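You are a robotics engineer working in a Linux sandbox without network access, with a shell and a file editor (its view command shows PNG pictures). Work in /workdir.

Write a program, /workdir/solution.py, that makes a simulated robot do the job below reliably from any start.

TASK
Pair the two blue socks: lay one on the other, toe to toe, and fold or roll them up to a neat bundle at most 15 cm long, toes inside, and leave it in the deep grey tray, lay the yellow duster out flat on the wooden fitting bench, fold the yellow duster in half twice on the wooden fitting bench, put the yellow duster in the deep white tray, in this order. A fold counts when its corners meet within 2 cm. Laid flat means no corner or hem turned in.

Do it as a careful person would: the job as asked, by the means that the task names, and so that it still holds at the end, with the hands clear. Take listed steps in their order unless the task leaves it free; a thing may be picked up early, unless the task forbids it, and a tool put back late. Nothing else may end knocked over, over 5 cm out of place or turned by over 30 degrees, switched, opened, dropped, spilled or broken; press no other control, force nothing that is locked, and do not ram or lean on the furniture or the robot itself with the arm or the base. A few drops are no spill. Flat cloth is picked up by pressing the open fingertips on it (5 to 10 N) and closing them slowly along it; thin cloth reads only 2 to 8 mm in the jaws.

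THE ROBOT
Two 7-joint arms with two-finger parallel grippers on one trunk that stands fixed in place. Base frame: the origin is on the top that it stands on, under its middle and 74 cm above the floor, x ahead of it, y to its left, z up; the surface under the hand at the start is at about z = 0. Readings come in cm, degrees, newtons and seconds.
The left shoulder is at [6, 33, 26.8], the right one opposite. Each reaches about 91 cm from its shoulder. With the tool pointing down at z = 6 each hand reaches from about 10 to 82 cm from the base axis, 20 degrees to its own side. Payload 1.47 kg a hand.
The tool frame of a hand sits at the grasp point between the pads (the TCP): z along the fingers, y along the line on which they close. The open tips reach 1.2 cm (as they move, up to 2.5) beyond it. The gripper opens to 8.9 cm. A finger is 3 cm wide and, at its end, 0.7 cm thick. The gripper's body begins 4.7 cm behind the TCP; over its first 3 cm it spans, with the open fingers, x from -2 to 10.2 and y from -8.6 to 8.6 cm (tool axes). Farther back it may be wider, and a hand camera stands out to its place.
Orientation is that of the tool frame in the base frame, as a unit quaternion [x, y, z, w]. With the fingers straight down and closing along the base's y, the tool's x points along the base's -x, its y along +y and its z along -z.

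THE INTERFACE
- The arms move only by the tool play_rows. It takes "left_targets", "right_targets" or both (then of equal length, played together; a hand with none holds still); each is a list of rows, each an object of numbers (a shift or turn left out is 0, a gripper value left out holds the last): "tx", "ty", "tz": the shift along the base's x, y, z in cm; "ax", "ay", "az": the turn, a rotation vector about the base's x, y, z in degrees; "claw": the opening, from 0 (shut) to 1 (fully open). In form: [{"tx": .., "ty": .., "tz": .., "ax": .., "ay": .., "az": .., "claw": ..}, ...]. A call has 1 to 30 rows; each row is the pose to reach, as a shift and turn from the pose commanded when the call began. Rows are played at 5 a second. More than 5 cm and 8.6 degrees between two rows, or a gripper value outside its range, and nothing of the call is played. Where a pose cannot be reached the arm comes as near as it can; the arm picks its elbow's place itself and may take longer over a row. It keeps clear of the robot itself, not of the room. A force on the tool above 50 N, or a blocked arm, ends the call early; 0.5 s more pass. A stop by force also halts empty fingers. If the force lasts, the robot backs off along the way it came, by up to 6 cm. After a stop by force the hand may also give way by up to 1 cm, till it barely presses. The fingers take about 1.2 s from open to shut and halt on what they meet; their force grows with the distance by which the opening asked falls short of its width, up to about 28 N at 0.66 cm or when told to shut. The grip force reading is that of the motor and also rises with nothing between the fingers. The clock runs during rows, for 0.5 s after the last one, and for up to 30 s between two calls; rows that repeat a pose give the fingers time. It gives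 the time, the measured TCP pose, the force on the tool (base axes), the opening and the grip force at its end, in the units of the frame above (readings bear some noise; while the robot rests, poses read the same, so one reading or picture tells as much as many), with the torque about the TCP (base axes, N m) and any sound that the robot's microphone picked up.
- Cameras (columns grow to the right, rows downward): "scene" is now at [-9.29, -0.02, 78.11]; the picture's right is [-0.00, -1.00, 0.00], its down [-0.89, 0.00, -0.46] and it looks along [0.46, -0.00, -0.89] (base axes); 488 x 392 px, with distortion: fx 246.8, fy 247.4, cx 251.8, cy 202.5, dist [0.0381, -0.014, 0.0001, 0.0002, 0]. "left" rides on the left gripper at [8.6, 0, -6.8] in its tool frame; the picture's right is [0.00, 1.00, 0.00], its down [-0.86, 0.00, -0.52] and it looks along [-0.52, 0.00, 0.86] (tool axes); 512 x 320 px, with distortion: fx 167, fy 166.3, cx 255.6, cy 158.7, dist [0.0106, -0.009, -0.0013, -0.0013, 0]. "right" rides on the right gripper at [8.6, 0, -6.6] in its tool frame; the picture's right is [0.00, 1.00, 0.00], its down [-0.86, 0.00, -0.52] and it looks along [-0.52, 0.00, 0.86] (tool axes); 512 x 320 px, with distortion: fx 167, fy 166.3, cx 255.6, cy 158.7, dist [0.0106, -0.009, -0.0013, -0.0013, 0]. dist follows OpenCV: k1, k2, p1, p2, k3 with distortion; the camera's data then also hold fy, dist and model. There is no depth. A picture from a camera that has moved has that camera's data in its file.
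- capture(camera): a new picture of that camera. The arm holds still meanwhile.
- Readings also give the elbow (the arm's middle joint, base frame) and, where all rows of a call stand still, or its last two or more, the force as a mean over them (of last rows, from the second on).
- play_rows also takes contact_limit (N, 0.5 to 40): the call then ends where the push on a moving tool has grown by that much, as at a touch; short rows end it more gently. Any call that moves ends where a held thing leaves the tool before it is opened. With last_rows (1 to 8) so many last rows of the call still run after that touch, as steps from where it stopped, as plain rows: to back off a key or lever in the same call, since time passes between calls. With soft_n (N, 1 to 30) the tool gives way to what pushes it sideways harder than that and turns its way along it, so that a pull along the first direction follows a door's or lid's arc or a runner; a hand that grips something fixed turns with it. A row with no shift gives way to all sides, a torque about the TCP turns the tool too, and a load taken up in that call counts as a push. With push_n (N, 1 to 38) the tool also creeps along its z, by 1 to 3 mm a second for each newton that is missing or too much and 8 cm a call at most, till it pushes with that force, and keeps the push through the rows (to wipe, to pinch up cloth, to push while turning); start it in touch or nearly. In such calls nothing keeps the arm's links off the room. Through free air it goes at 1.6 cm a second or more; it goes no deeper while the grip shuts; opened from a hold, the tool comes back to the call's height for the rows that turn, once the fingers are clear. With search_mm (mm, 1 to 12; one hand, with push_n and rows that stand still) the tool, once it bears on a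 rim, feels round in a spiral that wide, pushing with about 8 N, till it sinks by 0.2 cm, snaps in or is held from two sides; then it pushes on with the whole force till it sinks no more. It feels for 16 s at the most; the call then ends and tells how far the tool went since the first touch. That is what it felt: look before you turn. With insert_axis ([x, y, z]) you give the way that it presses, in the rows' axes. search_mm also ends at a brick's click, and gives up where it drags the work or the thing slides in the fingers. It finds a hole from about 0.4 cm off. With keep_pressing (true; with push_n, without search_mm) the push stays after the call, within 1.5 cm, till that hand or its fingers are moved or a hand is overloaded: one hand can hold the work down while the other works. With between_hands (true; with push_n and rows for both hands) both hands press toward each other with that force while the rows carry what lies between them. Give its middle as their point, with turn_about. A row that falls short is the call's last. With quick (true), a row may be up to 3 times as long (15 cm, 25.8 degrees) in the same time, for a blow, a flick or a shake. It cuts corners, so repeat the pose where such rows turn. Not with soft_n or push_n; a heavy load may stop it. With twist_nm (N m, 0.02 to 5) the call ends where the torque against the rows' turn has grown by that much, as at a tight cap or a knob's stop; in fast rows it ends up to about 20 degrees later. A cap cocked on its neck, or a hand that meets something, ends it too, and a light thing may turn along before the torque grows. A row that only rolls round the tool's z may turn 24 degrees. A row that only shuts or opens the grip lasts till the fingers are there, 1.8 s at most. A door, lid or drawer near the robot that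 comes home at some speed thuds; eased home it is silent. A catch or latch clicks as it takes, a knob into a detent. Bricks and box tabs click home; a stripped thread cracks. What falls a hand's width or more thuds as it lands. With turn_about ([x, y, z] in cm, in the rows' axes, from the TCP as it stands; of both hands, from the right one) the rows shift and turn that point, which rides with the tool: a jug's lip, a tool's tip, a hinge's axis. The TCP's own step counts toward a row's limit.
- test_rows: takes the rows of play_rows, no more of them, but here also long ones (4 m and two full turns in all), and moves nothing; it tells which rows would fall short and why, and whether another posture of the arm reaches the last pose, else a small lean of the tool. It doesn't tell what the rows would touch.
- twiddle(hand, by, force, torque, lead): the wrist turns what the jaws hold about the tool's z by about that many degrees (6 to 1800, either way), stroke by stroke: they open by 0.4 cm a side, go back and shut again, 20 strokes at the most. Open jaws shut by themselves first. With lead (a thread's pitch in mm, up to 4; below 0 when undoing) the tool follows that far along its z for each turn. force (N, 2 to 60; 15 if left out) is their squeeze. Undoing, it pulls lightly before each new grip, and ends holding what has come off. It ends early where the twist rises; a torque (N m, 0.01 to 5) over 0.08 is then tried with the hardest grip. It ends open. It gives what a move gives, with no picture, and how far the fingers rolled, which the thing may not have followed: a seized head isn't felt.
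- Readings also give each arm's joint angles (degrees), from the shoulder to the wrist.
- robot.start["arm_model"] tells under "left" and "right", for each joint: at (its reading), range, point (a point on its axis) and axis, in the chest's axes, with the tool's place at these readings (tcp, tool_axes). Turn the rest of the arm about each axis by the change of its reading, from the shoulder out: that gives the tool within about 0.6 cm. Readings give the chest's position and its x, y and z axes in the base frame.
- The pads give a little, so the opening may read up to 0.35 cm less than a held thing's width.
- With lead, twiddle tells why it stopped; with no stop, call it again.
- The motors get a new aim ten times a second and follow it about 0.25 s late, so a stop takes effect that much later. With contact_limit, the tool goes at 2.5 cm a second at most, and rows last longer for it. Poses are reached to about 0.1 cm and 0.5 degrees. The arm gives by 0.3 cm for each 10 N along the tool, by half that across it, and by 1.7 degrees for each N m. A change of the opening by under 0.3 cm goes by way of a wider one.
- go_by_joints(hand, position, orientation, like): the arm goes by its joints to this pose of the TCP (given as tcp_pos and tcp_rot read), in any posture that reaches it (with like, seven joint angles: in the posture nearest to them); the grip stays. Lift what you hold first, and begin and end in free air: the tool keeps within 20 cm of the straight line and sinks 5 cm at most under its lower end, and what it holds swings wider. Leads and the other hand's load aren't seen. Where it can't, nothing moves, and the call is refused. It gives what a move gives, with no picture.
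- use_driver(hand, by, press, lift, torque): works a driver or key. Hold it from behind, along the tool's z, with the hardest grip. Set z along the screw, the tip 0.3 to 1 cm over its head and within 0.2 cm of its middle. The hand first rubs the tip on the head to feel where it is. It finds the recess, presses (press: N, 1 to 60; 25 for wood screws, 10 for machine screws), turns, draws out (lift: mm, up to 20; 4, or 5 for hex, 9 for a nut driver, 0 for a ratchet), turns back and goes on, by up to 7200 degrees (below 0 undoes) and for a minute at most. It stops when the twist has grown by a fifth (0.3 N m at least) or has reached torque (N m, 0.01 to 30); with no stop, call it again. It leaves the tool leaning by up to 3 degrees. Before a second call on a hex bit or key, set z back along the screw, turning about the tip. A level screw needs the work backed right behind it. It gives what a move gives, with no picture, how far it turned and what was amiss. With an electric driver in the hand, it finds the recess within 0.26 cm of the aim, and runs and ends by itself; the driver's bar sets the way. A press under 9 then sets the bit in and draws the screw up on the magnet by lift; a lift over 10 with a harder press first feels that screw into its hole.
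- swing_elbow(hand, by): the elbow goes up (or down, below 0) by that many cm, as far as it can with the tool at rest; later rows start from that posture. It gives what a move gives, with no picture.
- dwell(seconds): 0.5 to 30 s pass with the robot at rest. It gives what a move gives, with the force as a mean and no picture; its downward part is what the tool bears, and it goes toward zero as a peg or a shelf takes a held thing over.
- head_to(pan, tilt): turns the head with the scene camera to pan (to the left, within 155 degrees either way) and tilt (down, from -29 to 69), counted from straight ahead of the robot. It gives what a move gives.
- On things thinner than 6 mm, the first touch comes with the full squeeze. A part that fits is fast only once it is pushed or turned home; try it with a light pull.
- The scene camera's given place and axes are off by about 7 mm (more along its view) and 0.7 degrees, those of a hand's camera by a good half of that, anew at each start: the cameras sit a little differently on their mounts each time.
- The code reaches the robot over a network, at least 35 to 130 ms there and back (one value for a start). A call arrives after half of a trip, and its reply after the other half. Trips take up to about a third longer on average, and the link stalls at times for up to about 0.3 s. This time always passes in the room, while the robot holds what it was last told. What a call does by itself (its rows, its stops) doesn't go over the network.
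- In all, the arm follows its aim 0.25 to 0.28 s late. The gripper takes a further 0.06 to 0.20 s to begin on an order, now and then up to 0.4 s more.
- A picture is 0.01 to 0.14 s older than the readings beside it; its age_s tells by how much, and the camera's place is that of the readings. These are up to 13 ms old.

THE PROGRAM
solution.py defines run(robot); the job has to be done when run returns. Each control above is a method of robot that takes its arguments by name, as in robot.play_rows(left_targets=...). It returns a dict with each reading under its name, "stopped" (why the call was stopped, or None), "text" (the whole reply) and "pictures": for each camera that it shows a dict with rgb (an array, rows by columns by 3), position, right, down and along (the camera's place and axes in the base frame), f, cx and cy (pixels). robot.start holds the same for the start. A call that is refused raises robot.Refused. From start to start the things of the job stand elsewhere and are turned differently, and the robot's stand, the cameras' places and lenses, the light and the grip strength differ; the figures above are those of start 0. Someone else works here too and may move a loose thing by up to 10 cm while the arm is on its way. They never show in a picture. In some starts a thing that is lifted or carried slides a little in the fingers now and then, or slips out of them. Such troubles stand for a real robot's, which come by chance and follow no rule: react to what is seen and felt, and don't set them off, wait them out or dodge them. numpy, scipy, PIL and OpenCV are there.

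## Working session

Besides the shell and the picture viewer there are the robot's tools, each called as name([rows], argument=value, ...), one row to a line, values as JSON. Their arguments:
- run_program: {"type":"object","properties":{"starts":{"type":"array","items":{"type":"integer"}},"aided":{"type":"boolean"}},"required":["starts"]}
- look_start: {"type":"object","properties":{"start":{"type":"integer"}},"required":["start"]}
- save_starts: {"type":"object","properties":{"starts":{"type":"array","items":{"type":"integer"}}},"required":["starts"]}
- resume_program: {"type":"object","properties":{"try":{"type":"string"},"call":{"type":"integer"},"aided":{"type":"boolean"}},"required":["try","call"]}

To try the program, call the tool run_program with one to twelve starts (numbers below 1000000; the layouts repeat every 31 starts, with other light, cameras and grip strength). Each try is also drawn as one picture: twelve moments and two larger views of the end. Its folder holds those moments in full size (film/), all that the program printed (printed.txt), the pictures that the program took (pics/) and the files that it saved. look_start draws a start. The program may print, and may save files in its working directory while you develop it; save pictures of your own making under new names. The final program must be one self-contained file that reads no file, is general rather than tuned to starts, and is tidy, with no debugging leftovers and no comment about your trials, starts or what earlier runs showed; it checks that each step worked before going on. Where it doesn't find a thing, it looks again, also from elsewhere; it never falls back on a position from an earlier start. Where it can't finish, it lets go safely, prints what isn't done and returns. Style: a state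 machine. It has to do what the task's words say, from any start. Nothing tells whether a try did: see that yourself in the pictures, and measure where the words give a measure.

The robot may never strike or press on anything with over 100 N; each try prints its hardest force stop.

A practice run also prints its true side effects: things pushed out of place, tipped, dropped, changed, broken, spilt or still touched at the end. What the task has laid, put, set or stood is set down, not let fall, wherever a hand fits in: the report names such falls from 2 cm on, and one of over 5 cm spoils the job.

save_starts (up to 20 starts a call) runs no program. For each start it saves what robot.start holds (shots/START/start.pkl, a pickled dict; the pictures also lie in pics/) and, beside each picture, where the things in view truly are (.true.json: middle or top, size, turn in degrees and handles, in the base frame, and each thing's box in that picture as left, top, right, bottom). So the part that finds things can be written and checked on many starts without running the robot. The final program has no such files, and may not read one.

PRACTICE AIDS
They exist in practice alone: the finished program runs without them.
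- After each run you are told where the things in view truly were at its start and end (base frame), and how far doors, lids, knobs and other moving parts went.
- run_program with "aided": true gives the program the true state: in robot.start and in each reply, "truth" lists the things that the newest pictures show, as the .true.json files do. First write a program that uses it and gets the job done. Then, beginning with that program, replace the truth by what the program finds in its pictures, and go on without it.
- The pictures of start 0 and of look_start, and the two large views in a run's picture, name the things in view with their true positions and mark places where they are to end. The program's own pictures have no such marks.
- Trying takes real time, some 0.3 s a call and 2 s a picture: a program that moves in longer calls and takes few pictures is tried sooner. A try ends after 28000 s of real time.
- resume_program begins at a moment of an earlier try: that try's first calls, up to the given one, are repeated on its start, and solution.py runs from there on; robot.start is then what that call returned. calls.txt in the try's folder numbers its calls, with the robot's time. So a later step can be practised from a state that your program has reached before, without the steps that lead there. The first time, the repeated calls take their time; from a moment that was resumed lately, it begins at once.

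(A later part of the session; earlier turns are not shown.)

View /workdir/view/b.png

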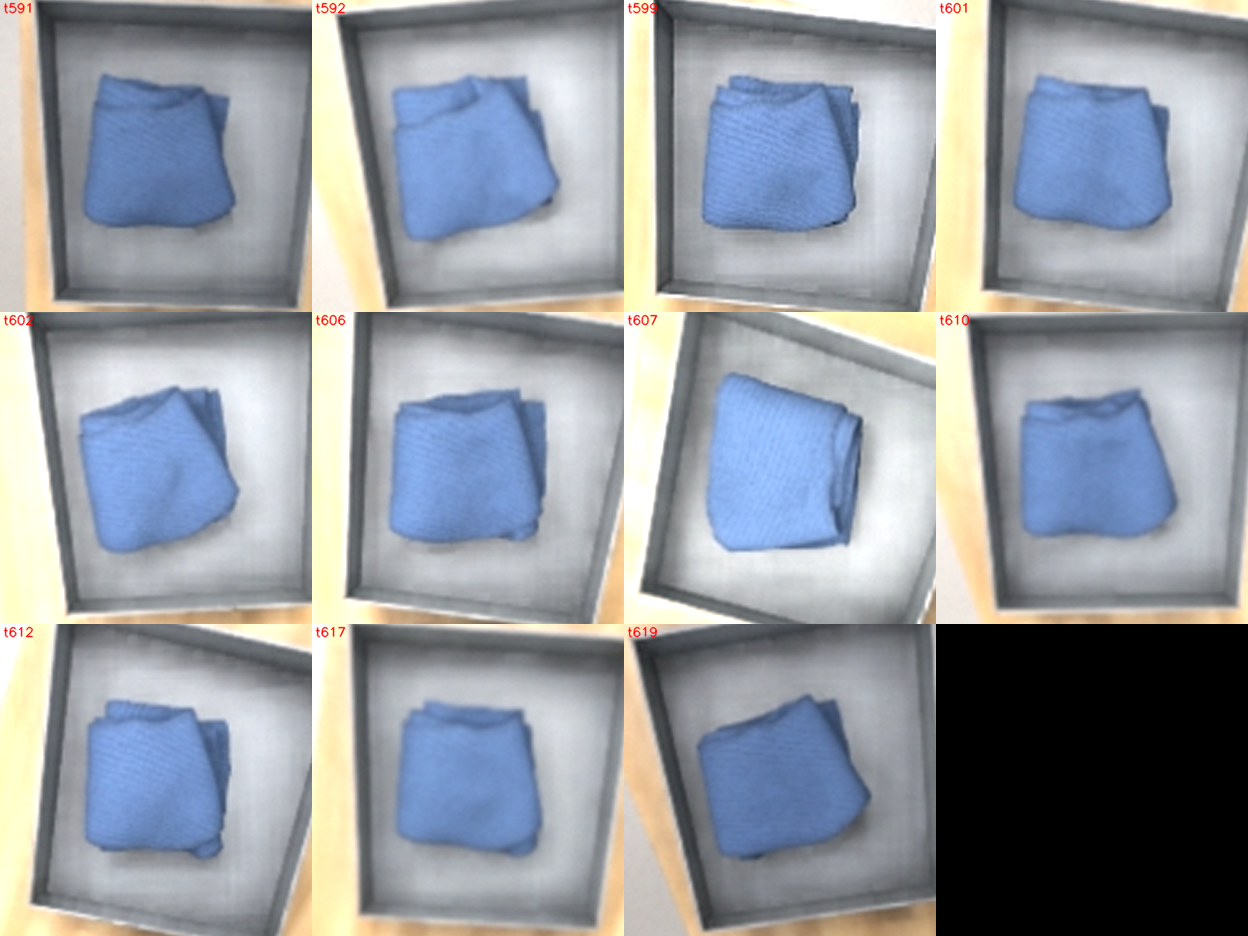

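View /workdir/view/a.png

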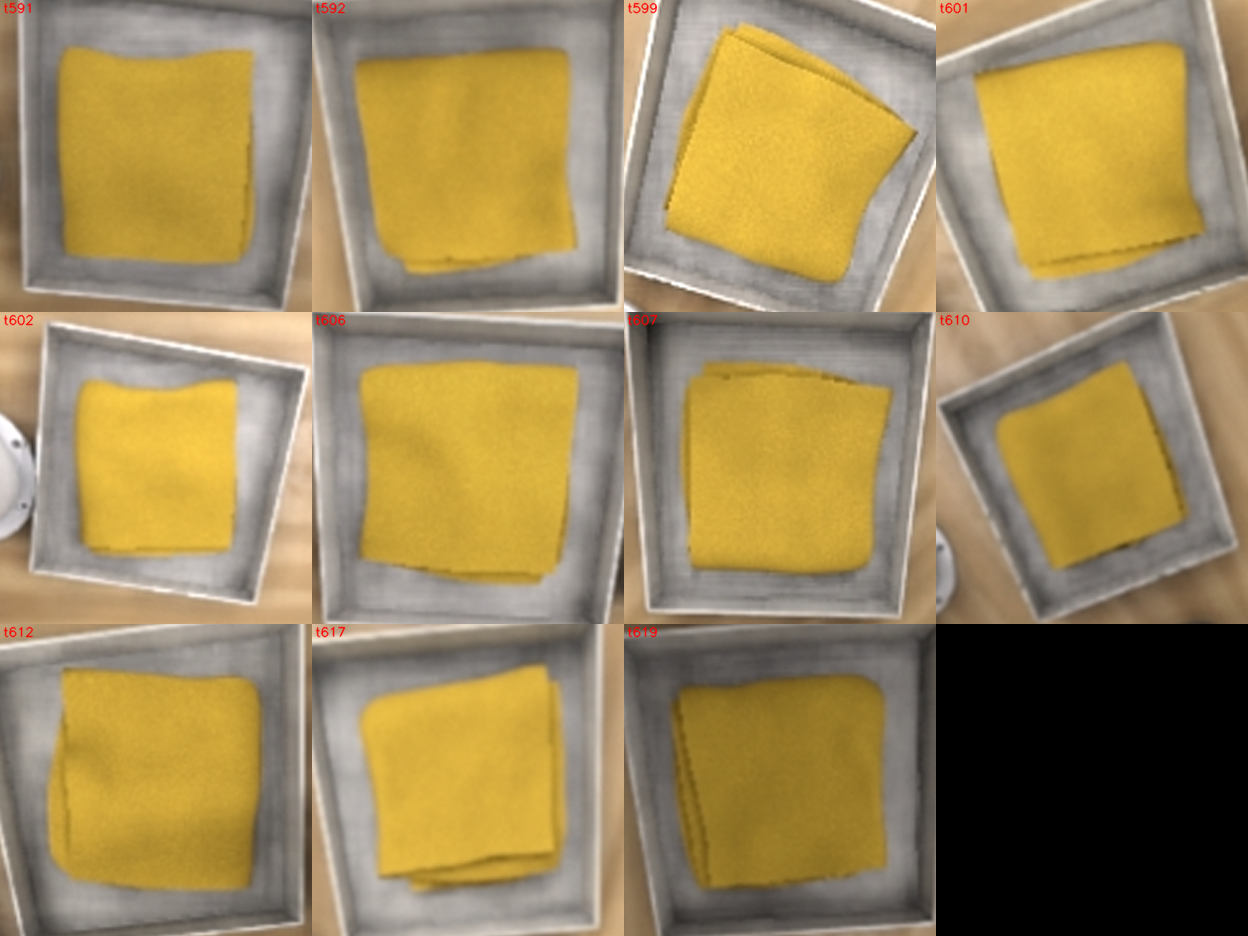

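```bash
cd /workdir; ls; wc -l src/*.py; cat src/e_job.py
```

```text
__pycache__
dev
pics
runs
shots
solution.py
src
src_v1
src_v10
src_v11
src_v12
src_v2
src_v3
src_v4
src_v5
src_v6
src_v7
src_v8
src_v9
start0
view
   543 src/a_geometry.py
   380 src/b_vision.py
   308 src/c_arms.py
   418 src/d_plans.py
   426 src/e_job.py
    22 src/z_run.py
  2097 total


# --------------------------------------------------------------------------------------------
# The job
# --------------------------------------------------------------------------------------------

PANS = (-70.0, 70.0, 0.0)
COLOUR = {"socks": is_blue, "duster": is_yellow}
BUNDLE_LENGTH = 15.0
FLAT_AREA = 760.0           # the least that the duster covers when nothing of it is turned in
PEEL_INSET, PEEL_PRESS, PEEL_HEIGHT = 2.8, 0.25, 24.0
FRESH_STARTS = 3            # how often a badly folded duster is opened again
ATTEMPTS = {"survey": 3, "draw_sock": 5, "lay_out_sock": 4, "stack_socks": 4, "fold_toes": 3, "fold_heels": 3, "stow_socks": 4,
            "drag_duster": 14, "spread_duster": 12, "fold_in_half": 6, "fold_in_quarter": 6, "stow_duster": 6, "peel_duster": 10}
SETBACKS = 15
STEPS = ("pairing the socks", "folding the socks to a bundle", "leaving the bundle in the grey tray", "laying the duster out flat",
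         "folding the duster in half", "folding it in half again", "putting it in the white tray")


class Job:
    """The state machine. Each state returns the next one. The states that act are followed by an
    inspection, which judges from a new picture how far the work has really come."""

    def __init__(self, robot):
        self.arms = Arms(robot)
        self.room = None
        self.inspection = self.survey
        self.done = 0           # how many of the steps have been seen to be done
        self.flaws = []         # what was left short of what is asked
        self.places = {}        # the box round each cloth where it is expected
        self.shapes = []        # the patches of the cloth that was looked at last
        self.sock_area = self.sock_length = None
        self.stack = None
        self.leg = None         # direction from the socks' heels to their cuffs
        self.sites = self.spread = None
        self.doubtful = []      # where the corners were let go by which it has just been laid out
        self.corners = []       # of the duster, to take it by
        self.halving = None
        self.least_score = -3.0     # of a plan for its folds; below that it is laid out elsewhere
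        self.folds = []         # the direction in which each of its folds went
        self.areas = []         # that it covered after each attempt to open it
        self.fresh_starts = 0

    # Finding things ---------------------------------------------------------------------------

    def patches(self, view, name, around, half=45.0):
        return [shape for shape in cloth_in(view, COLOUR[name], around, half=half) if self.room.bench.distance(shape.centre) < 3.0]

    def find(self, name):
        """The patches of a cloth, all of it in view of a hand's camera."""
        place = self.places[name]
        for _ in range(4):
            shapes = self.patches(self.arms.look(replace(place, size=place.size + 5.0)), name, place.centre)
            if not shapes:
                place = self.search(name)
                continue
            outline = np.vstack([shape.outline for shape in shapes])
            place = self.places[name] = Box.around(outline)
            if all(shape.whole for shape in shapes):
                return shapes
            cut = np.vstack([shape.outline[shape.unseen] for shape in shapes])
            place = Box.around(np.vstack([outline, cut + 8.0 * direction(cut - place.centre)]))
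        raise Setback(f"no clear view of the {name}")

    def search(self, name, views=()):
        """Roughly where a cloth is: from the head's pictures, else from a hand that goes over the bench."""
        bench = self.room.bench
        if not views:
            self.arms.travel({})
            views = [self.arms.scene(pan) for pan in PANS]
        tiles = (self.arms.look(Box(bench.centre + unit(bench.angle) * along, bench.angle, np.array([30.0, 50.0])))
                 for along in (45.0, -45.0, 15.0, -15.0))
        for group in chain([views], ([tile] for tile in tiles)):
            outlines = [shape.outline for view in group for shape in self.patches(view, name, bench.centre, 80.0)]
            if outlines:
                return Box.around(np.vstack(outlines))
        raise Setback(f"the {name} cannot be found")

    def find_trays(self, views=()):
        """Looks at the places where the bench has not been seen bare until both trays are found."""
        found, grid = [], Grid(self.room.bench.centre, 80.0, 1.0)
        unseen = Room(self.room.bench).free(grid.points) > 0
        reachable = np.max([self.room.margin(hand, Pose(grid.points, 1.0, heading(grid.points - SHOULDER[hand][:2]),
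                                                        direction(grid.points - SHOULDER[hand][:2]) * lean))
                            for hand in HANDS for lean in (-25.0, 0.0, 25.0)], axis=0) > 0
        for _ in range(10):
            for view in views:
                surfaces = Surfaces(view, grid, 0.0)
                unseen &= ~ndimage.binary_opening(surfaces.wood | surfaces.cloth)
            spot = grid.points.reshape(-1, 2)[(ndimage.distance_transform_edt(unseen) * np.where(reachable, 1.0, 0.3)).argmax()]
            views = [self.arms.look(Box(spot, 0.0, np.full(2, TRAY_SIDE)))]
            unseen &= norm(grid.points - spot) > 3.0
            for whiteness, tray in trays_in(views[0], self.room.bench, spot):
                if norm(tray.centre - spot) < 16.0 and all(norm(tray.centre - known.centre) > 12.0 for _, known in found):
                    found.append((whiteness, tray))
                    unseen &= tray.distance(grid.points) > 1.0
            if len(found) >= 2:
                found.sort(key=lambda entry: entry[0])
                self.room.trays = {"grey": found[0][1], "white": found[-1][1]}
                return
        raise Setback("the trays cannot be found")

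    def find_tray(self, name):
        """Looks at a tray again, which someone may have moved."""
        for _ in range(3):
            old = self.room.trays[name]
            view = self.arms.look(replace(old, size=old.size + 4.0))
            trays = [tray for whiteness, tray in trays_in(view, self.room.bench, old.centre)
                     if norm(tray.centre - old.centre) < 14.0 and whiteness * (1 if name == "white" else -1) > -1.0]
            if not trays:
                self.find_trays()
                continue
            tray = self.room.trays[name] = min(trays, key=lambda tray: norm(tray.centre - old.centre))
            if norm(tray.centre - old.centre) < 3.0:
                return tray
        raise Setback(f"no clear view of the {name} tray")

    def in_tray(self, name):
        return self.find_tray(name).distance(self.shapes[0].outline).max() < 0.8

    # Handling ---------------------------------------------------------------------------------

    def sight(self, name, shape, poses, spots, opening):
        """Brings the hands over poses; returns by how much a close look corrects a spot of the outline for each."""
        self.arms.travel(poses, {hand: opening for hand in poses})
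        shifts = {hand: shift_since(shape, self.arms.picture(hand), COLOUR[name], spots[hand]) for hand in poses}
        if any(shift is None for shift in shifts.values()):
            raise Setback(f"the {name} moved")
        return shifts

    def sight_targets(self, poses, spots, opening):
        """The same for the spots on which a fold is to land, which stay as they are if the hands cannot get over them."""
        with suppress(NoWay):
            return self.sight("duster", self.shapes[0], poses, spots, opening)
        return {hand: np.zeros(2) for hand in poses}

    def sight_corner(self, hand, turn, corner):
        """The same for one corner of the folded duster. Its layers may stand up, so the camera is brought right over it."""
        turns = turn + np.arange(-90.0, 91.0, 15.0)
        poses = Pose(corner - unit(turns) * CAMERA_IN_TOOL[0], CLEAR, turns)
        pose = poses.at(np.argmax(np.minimum(self.room.margin(hand, poses, alone=True), 0.5) - np.abs(turns - turn) / 200))
        return self.sight_targets({hand: pose}, {hand: corner}, HALVED.opening)[hand]

    def reach_for(self, name, shape, grips, opening):
        """Brings the hands over their grips; returns the grips as corrected by a close look."""
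        shifts = self.sight(name, shape, grips, {hand: grip.xy for hand, grip in grips.items()}, opening)
        return {hand: grip.shifted(shifts[hand]) for hand, grip in grips.items()}

    def take(self, name, shape, grips, opening, top=1.0, press=PRESS):
        grips = self.reach_for(name, shape, grips, opening)
        self.arms.pinch(grips, top, press)
        return grips

    def take_edge(self, name, flap, hand, grip, inward):
        self.arms.scoop(self.reach_for(name, self.shapes[0], {hand: grip}, flap.opening), inward, flap)

    def trail(self, hand, path):
        """Takes a pinched sock along a hanging path and lets it go."""
        for part, step in ((path[:4], 3.5), (path[4:5], 2.0), (path[5:], 2.5)):
            self.arms.glide({hand: part}, step)
            self.arms.check_hold([hand])
        self.arms.let_go([hand], TOE_JAWS)

    def fold_over(self, name, flap, inward, hand, grip, goal):
        """Carries the layers at an edge over to a goal."""
        self.take_edge(name, flap, hand, grip, inward)
        self.carry_over(hand, flap, inward, goal)

    def carry_over(self, hand, flap, inward, goal):
        self.arms.glide({hand: fold_path(self.arms.pose(hand), goal, flap.height, flap.lean)}, 2.0)
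        self.arms.check_hold([hand])
        self.release(hand, flap, inward)

    def release(self, hand, flap, inward):
        self.arms.open_from(hand, inward if flap.lean > 10 else -inward, flap.jaws)
        pose = self.arms.pose(hand)
        back = -pose.axes()[2] * 4.0
        self.arms.glide({hand: [pose.shifted(back[:2], back[2]), replace(pose.shifted(back[:2], 9.0), lean=np.zeros(2))]}, 2.0)

    def stow(self, name, flap, inward, tray_name):
        """Takes a folded cloth by an edge and lays it in a tray; returns the angle by which it was turned."""
        size, tray = self.shapes[0].extent(inward), self.room.trays[tray_name]
        hanging = flap.hanging(size[0])
        _, hand, grip, side = plan_stow(self.room, flap, self.shapes[0].end(-inward), inward, tray_scores(self.room, tray, flap, size))
        self.take_edge(name, flap, hand, grip, inward)
        upright = replace(self.arms.pose(hand), lean=np.zeros(2))
        lifted, over_rims = replace(upright.shifted(inward * 0.7 * (hanging - 3.0)), z=hanging + 3.5), hanging + TRAY_HEIGHT + 4.0
        self.arms.glide({hand: [upright.shifted(inward * 0.3, 2.0), lifted, replace(lifted, z=over_rims)]}, 1.5)
        for _ in range(3):
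            _, place, lying = plan_place(self.room, hand, tray, flap, size, side)
            path = lay_path(place, lying, hanging)
            self.arms.travel({hand: replace(path[0], z=over_rims)})
            self.arms.check_hold([hand])
            if not tray_gone(self.arms.picture(hand), tray):
                self.places[name] = tray
                self.arms.glide({hand: path}, 1.2)
                self.arms.open_from(hand, lying, flap.jaws)
                self.arms.glide({hand: [self.arms.pose(hand).shifted(up=up) for up in (4.0, 10.0)]}, 2.0)
                return heading(lying) - heading(inward)
            tray = self.find_tray(tray_name)
        raise Setback(f"the {tray_name} tray is not where it was seen")

    def put_down(self):
        """Sets whatever the hands hold down on the bench, and lets go."""
        shut = [hand for hand in HANDS if self.arms.holds(hand)]
        holding = [hand for hand in shut if self.arms.width(hand) > EMPTY]
        with suppress(Setback):
            if len(holding) == 1 and self.arms.pose(holding[0]).z > CLEAR:
                pose = self.arms.pose(holding[0])
                self.arms.travel({holding[0]: plan_rest(self.room, holding[0], pose.xy, pose.z)})
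        with suppress(Setback):
            if holding:
                self.arms.feel({hand: self.room.within_reach(hand, replace(self.arms.pose(hand), z=1.5)) for hand in holding}, 0.5, 4.0)
        with suppress(Setback):
            if shut:
                self.arms.let_go(shut, 4.5)

    # States: the survey and the socks ---------------------------------------------------------

    def survey(self):
        views = [self.arms.scene(pan) for pan in PANS]
        bench = bench_in(views)
        if bench is None:
            raise Setback("the bench cannot be found")
        self.room = self.arms.room = Room(bench)
        for view in views:
            view.balance(bench)
        self.arms.travel({})
        self.places = {name: self.search(name, views) for name in COLOUR}
        self.find_trays(views)
        return self.inspect_socks

    def inspect_socks(self):
        self.inspection = self.inspect_socks
        self.shapes = self.find("socks")
        singles = (self.shapes if len(self.shapes) > 1 else self.shapes[0].cut_at_notches())[:2]
        area, length = sum(shape.area for shape in self.shapes), self.shapes[0].box.size[0]
        if self.stack is None:
            self.sock_area, self.sock_length = area / 2, max(single.box.size[0] for single in singles)
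        if len(self.shapes) > 1 or area > 1.25 * self.sock_area or length > self.sock_length + 3.0:
            self.done = 0
            if len(singles) < 2 or any(single.area < 0.8 * self.sock_area or single.box.size[0] < 0.85 * self.sock_length for single in singles):
                return self.lay_out_sock
            self.stack = plan_stack(self.room, [Sock(single) for single in singles])
            return self.draw_sock if self.stack.cramped(self.room) else self.stack_socks
        self.done = 1
        if length > 0.8 * self.sock_length:
            return self.fold_toes
        stowed = length < TRAY_SIDE and self.in_tray("grey")
        if length > BUNDLE_LENGTH + 2.0 and not stowed:
            return self.fold_heels
        self.done = 2
        if not stowed:
            return self.stow_socks
        if length > BUNDLE_LENGTH + 0.5:
            self.flaws.append(f"the socks' bundle is {length:.0f} cm long")
        self.done = 3
        return self.inspect_duster

    def draw_sock(self):
        """Draws a sock's toe away from a tray, so that the hand fits in."""
        sock, lean, other = self.stack.cramped(self.room)[0]
        hand, grip, shift = plan_draw(self.room, sock, lean, other)
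        grip = self.take("socks", sock.shape, {hand: grip}, TOE_JAWS)[hand]
        self.arms.glide({hand: [grip.shifted(up=1.5), grip.shifted(shift, 1.5), grip.shifted(shift, 0.8)]}, 1.2)
        self.arms.let_go([hand], TOE_JAWS + 1.0)
        return self.inspect_socks

    def lay_out_sock(self):
        """Takes a sock that lies crumpled or askew by its farthest end, and lays it out beside the other again."""
        if self.stack is None:
            raise Setback("the two socks cannot be told apart")
        distance = self.stack.lower.shape.distance
        shape = max(self.shapes, key=lambda shape: distance(shape.outline).max())
        end = shape.outline[distance(shape.outline).argmax()]
        inward = direction(shape.points[norm(shape.points - end) < 7.0].mean(axis=0) - end)
        hand, grip, path = plan_lay_out(self.room, end, inward, self.stack.upper)
        self.take("socks", shape, {hand: grip}, TOE_JAWS, 2.5)
        self.places["socks"] = Box.around(np.vstack([self.stack.upper.shape.outline, self.stack.lower.shape.outline]))
        self.trail(hand, path)
        return self.inspect_socks

    def stack_socks(self):
        plan = self.stack
        grip = self.take("socks", plan.upper.shape, {plan.hand: plan.grip}, TOE_JAWS)[plan.hand]
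        self.leg = plan.lower.leg
        self.trail(plan.hand, plan.path(grip))
        self.places["socks"] = plan.lower.shape.box
        return self.inspect_socks

    def fold_toes(self):
        pair = Sock(self.shapes[0], self.leg)
        self.leg = pair.leg
        place = pair.cuff - pair.leg * TOES_SHORT + left_of(pair.leg) * pair.heel_side * TOES_ASIDE
        inward = direction(place - pair.toe)
        self.fold_over("socks", TOES, inward, *plan_flap(self.room, TOES, pair.toe, inward, place)[1:])
        self.places["socks"] = Box((pair.bend + pair.cuff) / 2, heading(pair.leg), np.array([24.0, 12.0]))
        return self.inspect_socks

    def fold_heels(self):
        shape = self.shapes[0]
        leg = self.leg = unit(wrap(shape.box.angle, heading(self.leg), 180.0))
        self.fold_over("socks", HEELS, leg, *plan_flap(self.room, HEELS, shape.end(-leg), leg, shape.end(leg))[1:])
        return self.inspect_socks

    def stow_socks(self):
        self.leg = turned(self.leg, self.stow("socks", BUNDLE, self.leg, "grey"))
        return self.inspect_socks

    # States: the duster -----------------------------------------------------------------------

    def inspect_duster(self):
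        self.inspection = self.inspect_duster
        self.shapes = self.find("duster")
        shape = self.shapes[0]
        self.corners = square_corners(shape)
        if self.corners and shape.area > FLAT_AREA and shape.box.size[1] > 0.9 * shape.box.size[0]:
            self.done, self.folds, self.areas = 4, [], []
            score, self.halving = plan_halving(self.room, self.corners)
            if score > self.least_score:
                return self.fold_in_half
            self.least_score -= 3.0
        stowed = shape.area < TRAY_SIDE ** 2 and self.in_tray("white") if len(self.folds) == 2 else False
        if len(self.folds) == 2 and self.fold_counts(shape, 1):
            self.folds.pop()
        if self.folds and (self.fold_counts(shape, len(self.folds)) or self.accept(shape)):
            self.done = 4 + len(self.folds) + stowed
            return None if stowed else self.stow_duster if len(self.folds) == 2 else self.fold_in_quarter
        self.done = 3
        self.corners = shape.corners()
        self.areas.append(shape.area)
        stuck = len(self.areas) > 3 and max(self.areas[-3:]) < 1.05 * max(self.areas[:-3])
        if self.folds or stuck or self.room.trays["white"].distance(shape.centre) < 0:
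            return self.peel_duster
        self.sites = self.sites or Sites(self.room)
        self.spread = plan_spread(self.room, self.sites, shape, self.corners, self.doubtful)
        return self.spread_duster if self.spread else self.drag_duster

    def fold_counts(self, shape, folds):
        """Whether the duster's outline is that of so many good folds."""
        over = unit(wrap(shape.box.angle, heading(self.folds[0]), 90.0))
        expected = self.halving.half.size[::-1] / [1, folds] + [0.5, 0.7 * folds]
        return np.abs(shape.extent(over) - expected).max() < 1.3 and shape.area > 0.88 * shape.box.size.prod()

    def accept(self, shape):
        """When no fresh start is left, a fold that is out is noted and kept."""
        if self.fresh_starts < FRESH_STARTS or shape.area > 2.6 * self.halving.half.size.prod() / 2 ** len(self.folds):
            return False
        self.flaws.append("the duster's corners may be more than 2 cm apart")
        return True

    def peel_duster(self):
        """Opens a doubled duster: lifts its top layer alone, from a little inside a corner."""
        shape = self.shapes[0]
        corners = [corner for corner in self.corners if all((corner.xy - shape.centre) @ over > 0 for over in self.folds)] or self.corners
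        self.fresh_starts += bool(self.folds)
        self.folds, self.areas = [], []
        self.pull([replace(corner, xy=corner.xy + corner.inward * PEEL_INSET) for corner in corners], 4.0, PEEL_PRESS, PEEL_HEIGHT)
        return self.inspect_duster

    def drag_duster(self):
        """Pulls the duster along by a corner, which opens it and shows its other corners."""
        self.pull(self.corners, 2.0, PRESS, 6.0)
        return self.inspect_duster

    def pull(self, corners, top, press, height):
        plans = [(plan_drag(self.room, corner), corner) for corner in corners]
        _, hand, grip, end = best((score + 8 * corner.quality() - 8 * (corner.quality() < 0.02), *plan) for (score, *plan), corner in plans)
        grip = self.take("duster", self.shapes[0], {hand: grip}, CORNER_JAWS, top, press)[hand]
        length, way = norm(end.xy - grip.xy), direction(end.xy - grip.xy)
        self.doubtful = []
        self.places["duster"] = Box(end.xy - 14.0 * way, heading(way), np.array([34.0, 26.0]))
        pull = [replace(end, xy=grip.xy + way * along, z=height) for along in (10.0, max(length - 0.8 * height, 11.0))]
        self.arms.glide({hand: [grip.shifted(up=height / 2), *pull, end]}, 3.5)
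        self.arms.let_go([hand], CORNER_JAWS + 0.5)

    def spread_duster(self):
        """Holds the duster up by two corners, draws its hem taut and trails it onto the bench."""
        plan = self.spread
        grips = self.take("duster", self.shapes[0], plan.grips, CORNER_JAWS, 1.5)
        self.places["duster"] = Box(plan.centre, heading(plan.ahead), np.full(2, SIDE))
        self.arms.glide(plan.carry(grips), 3.5)
        self.arms.check_hold(HANDS)
        self.arms.feel({hand: self.room.within_reach(hand, pose) for hand, pose in plan.hanging(SIDE + 4.0).items()}, 0.2, 2.5)
        gap = norm(self.arms.pose("left").xy - self.arms.pose("right").xy) - 0.4
        self.arms.glide({hand: [pose] for hand, pose in plan.hanging(gap).items()}, 2.5)
        self.arms.glide(plan.lay(gap), 2.5)
        self.doubtful = [pose.xy for pose in self.arms.poses().values()]
        self.arms.let_go(HANDS, CORNER_JAWS + 0.5)
        return self.inspect_duster

    def fold_in_half(self):
        shape, plan = self.shapes[0], self.halving
        above = {hand: replace(grip, xy=plan.goals[hand]) for hand, grip in plan.grips.items()}
        shifts = self.sight_targets(above, plan.targets, FLAT.opening)
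        self.arms.scoop(self.reach_for("duster", shape, plan.grips, FLAT.opening), plan.over, FLAT)
        self.folds, self.places["duster"] = [plan.over], plan.half
        paths = {hand: fold_path(self.arms.pose(hand), plan.goals[hand] + shifts[hand], FLAT.height) for hand in HANDS}
        slack = {hand: -0.3 * SIGN[hand] * unit(plan.half.angle) for hand in HANDS}
        self.arms.glide({hand: [pose.shifted(slack[hand]) for pose in path[:-1]] + path[-1:] for hand, path in paths.items()}, 2.5)
        self.arms.let_go(HANDS, FLAT.jaws)
        return self.inspect_duster

    def fold_in_quarter(self):
        """Takes both layers by the middle of an end, and aims so that the loose corners there land on the other two."""
        shape, (hem, depth) = self.shapes[0], self.halving.half.size
        over = unit(wrap(shape.box.angle, heading(self.halving.second), 180.0))
        over = direction(np.subtract(*(shape.tip(end, square_to(over, self.folds[0])) for end in (over, -over))))
        hems = square_to(over, self.folds[0])
        target, source = (shape.tip(end, hems) for end in (over, -over))
        aside, swerve = -hems * (depth / 2 + 1.0), SWERVE[bool(2 * depth > hem)] @ [over, hems]
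        _, hand, grip, goal = plan_flap(self.room, HALVED, source + aside, over, target + aside + swerve)
        shifts = [self.sight_corner(hand, grip.turn, corner) for corner in (target, source)]
        shift = self.sight("duster", shape, {hand: grip}, {hand: source}, HALVED.opening)[hand]
        self.arms.scoop({hand: grip.shifted(over * (shift @ over) + hems * (shifts[1] @ hems))}, over, HALVED)
        self.folds = [hems, over]
        self.places["duster"] = Box(shape.centre + 7.0 * over, shape.box.angle, np.full(2, SIDE / 2))
        self.carry_over(hand, HALVED, over, goal + shifts[0])
        return self.inspect_duster

    def stow_duster(self):
        """Takes it by its four corners, which cannot shift in the jaws."""
        inward = -unit(wrap(self.shapes[0].box.angle + 45.0, heading(sum(self.folds)), 90.0))
        angle = self.stow("duster", QUARTERED, inward, "white")
        self.folds = [turned(over, angle) for over in self.folds]
        return self.inspect_duster
```

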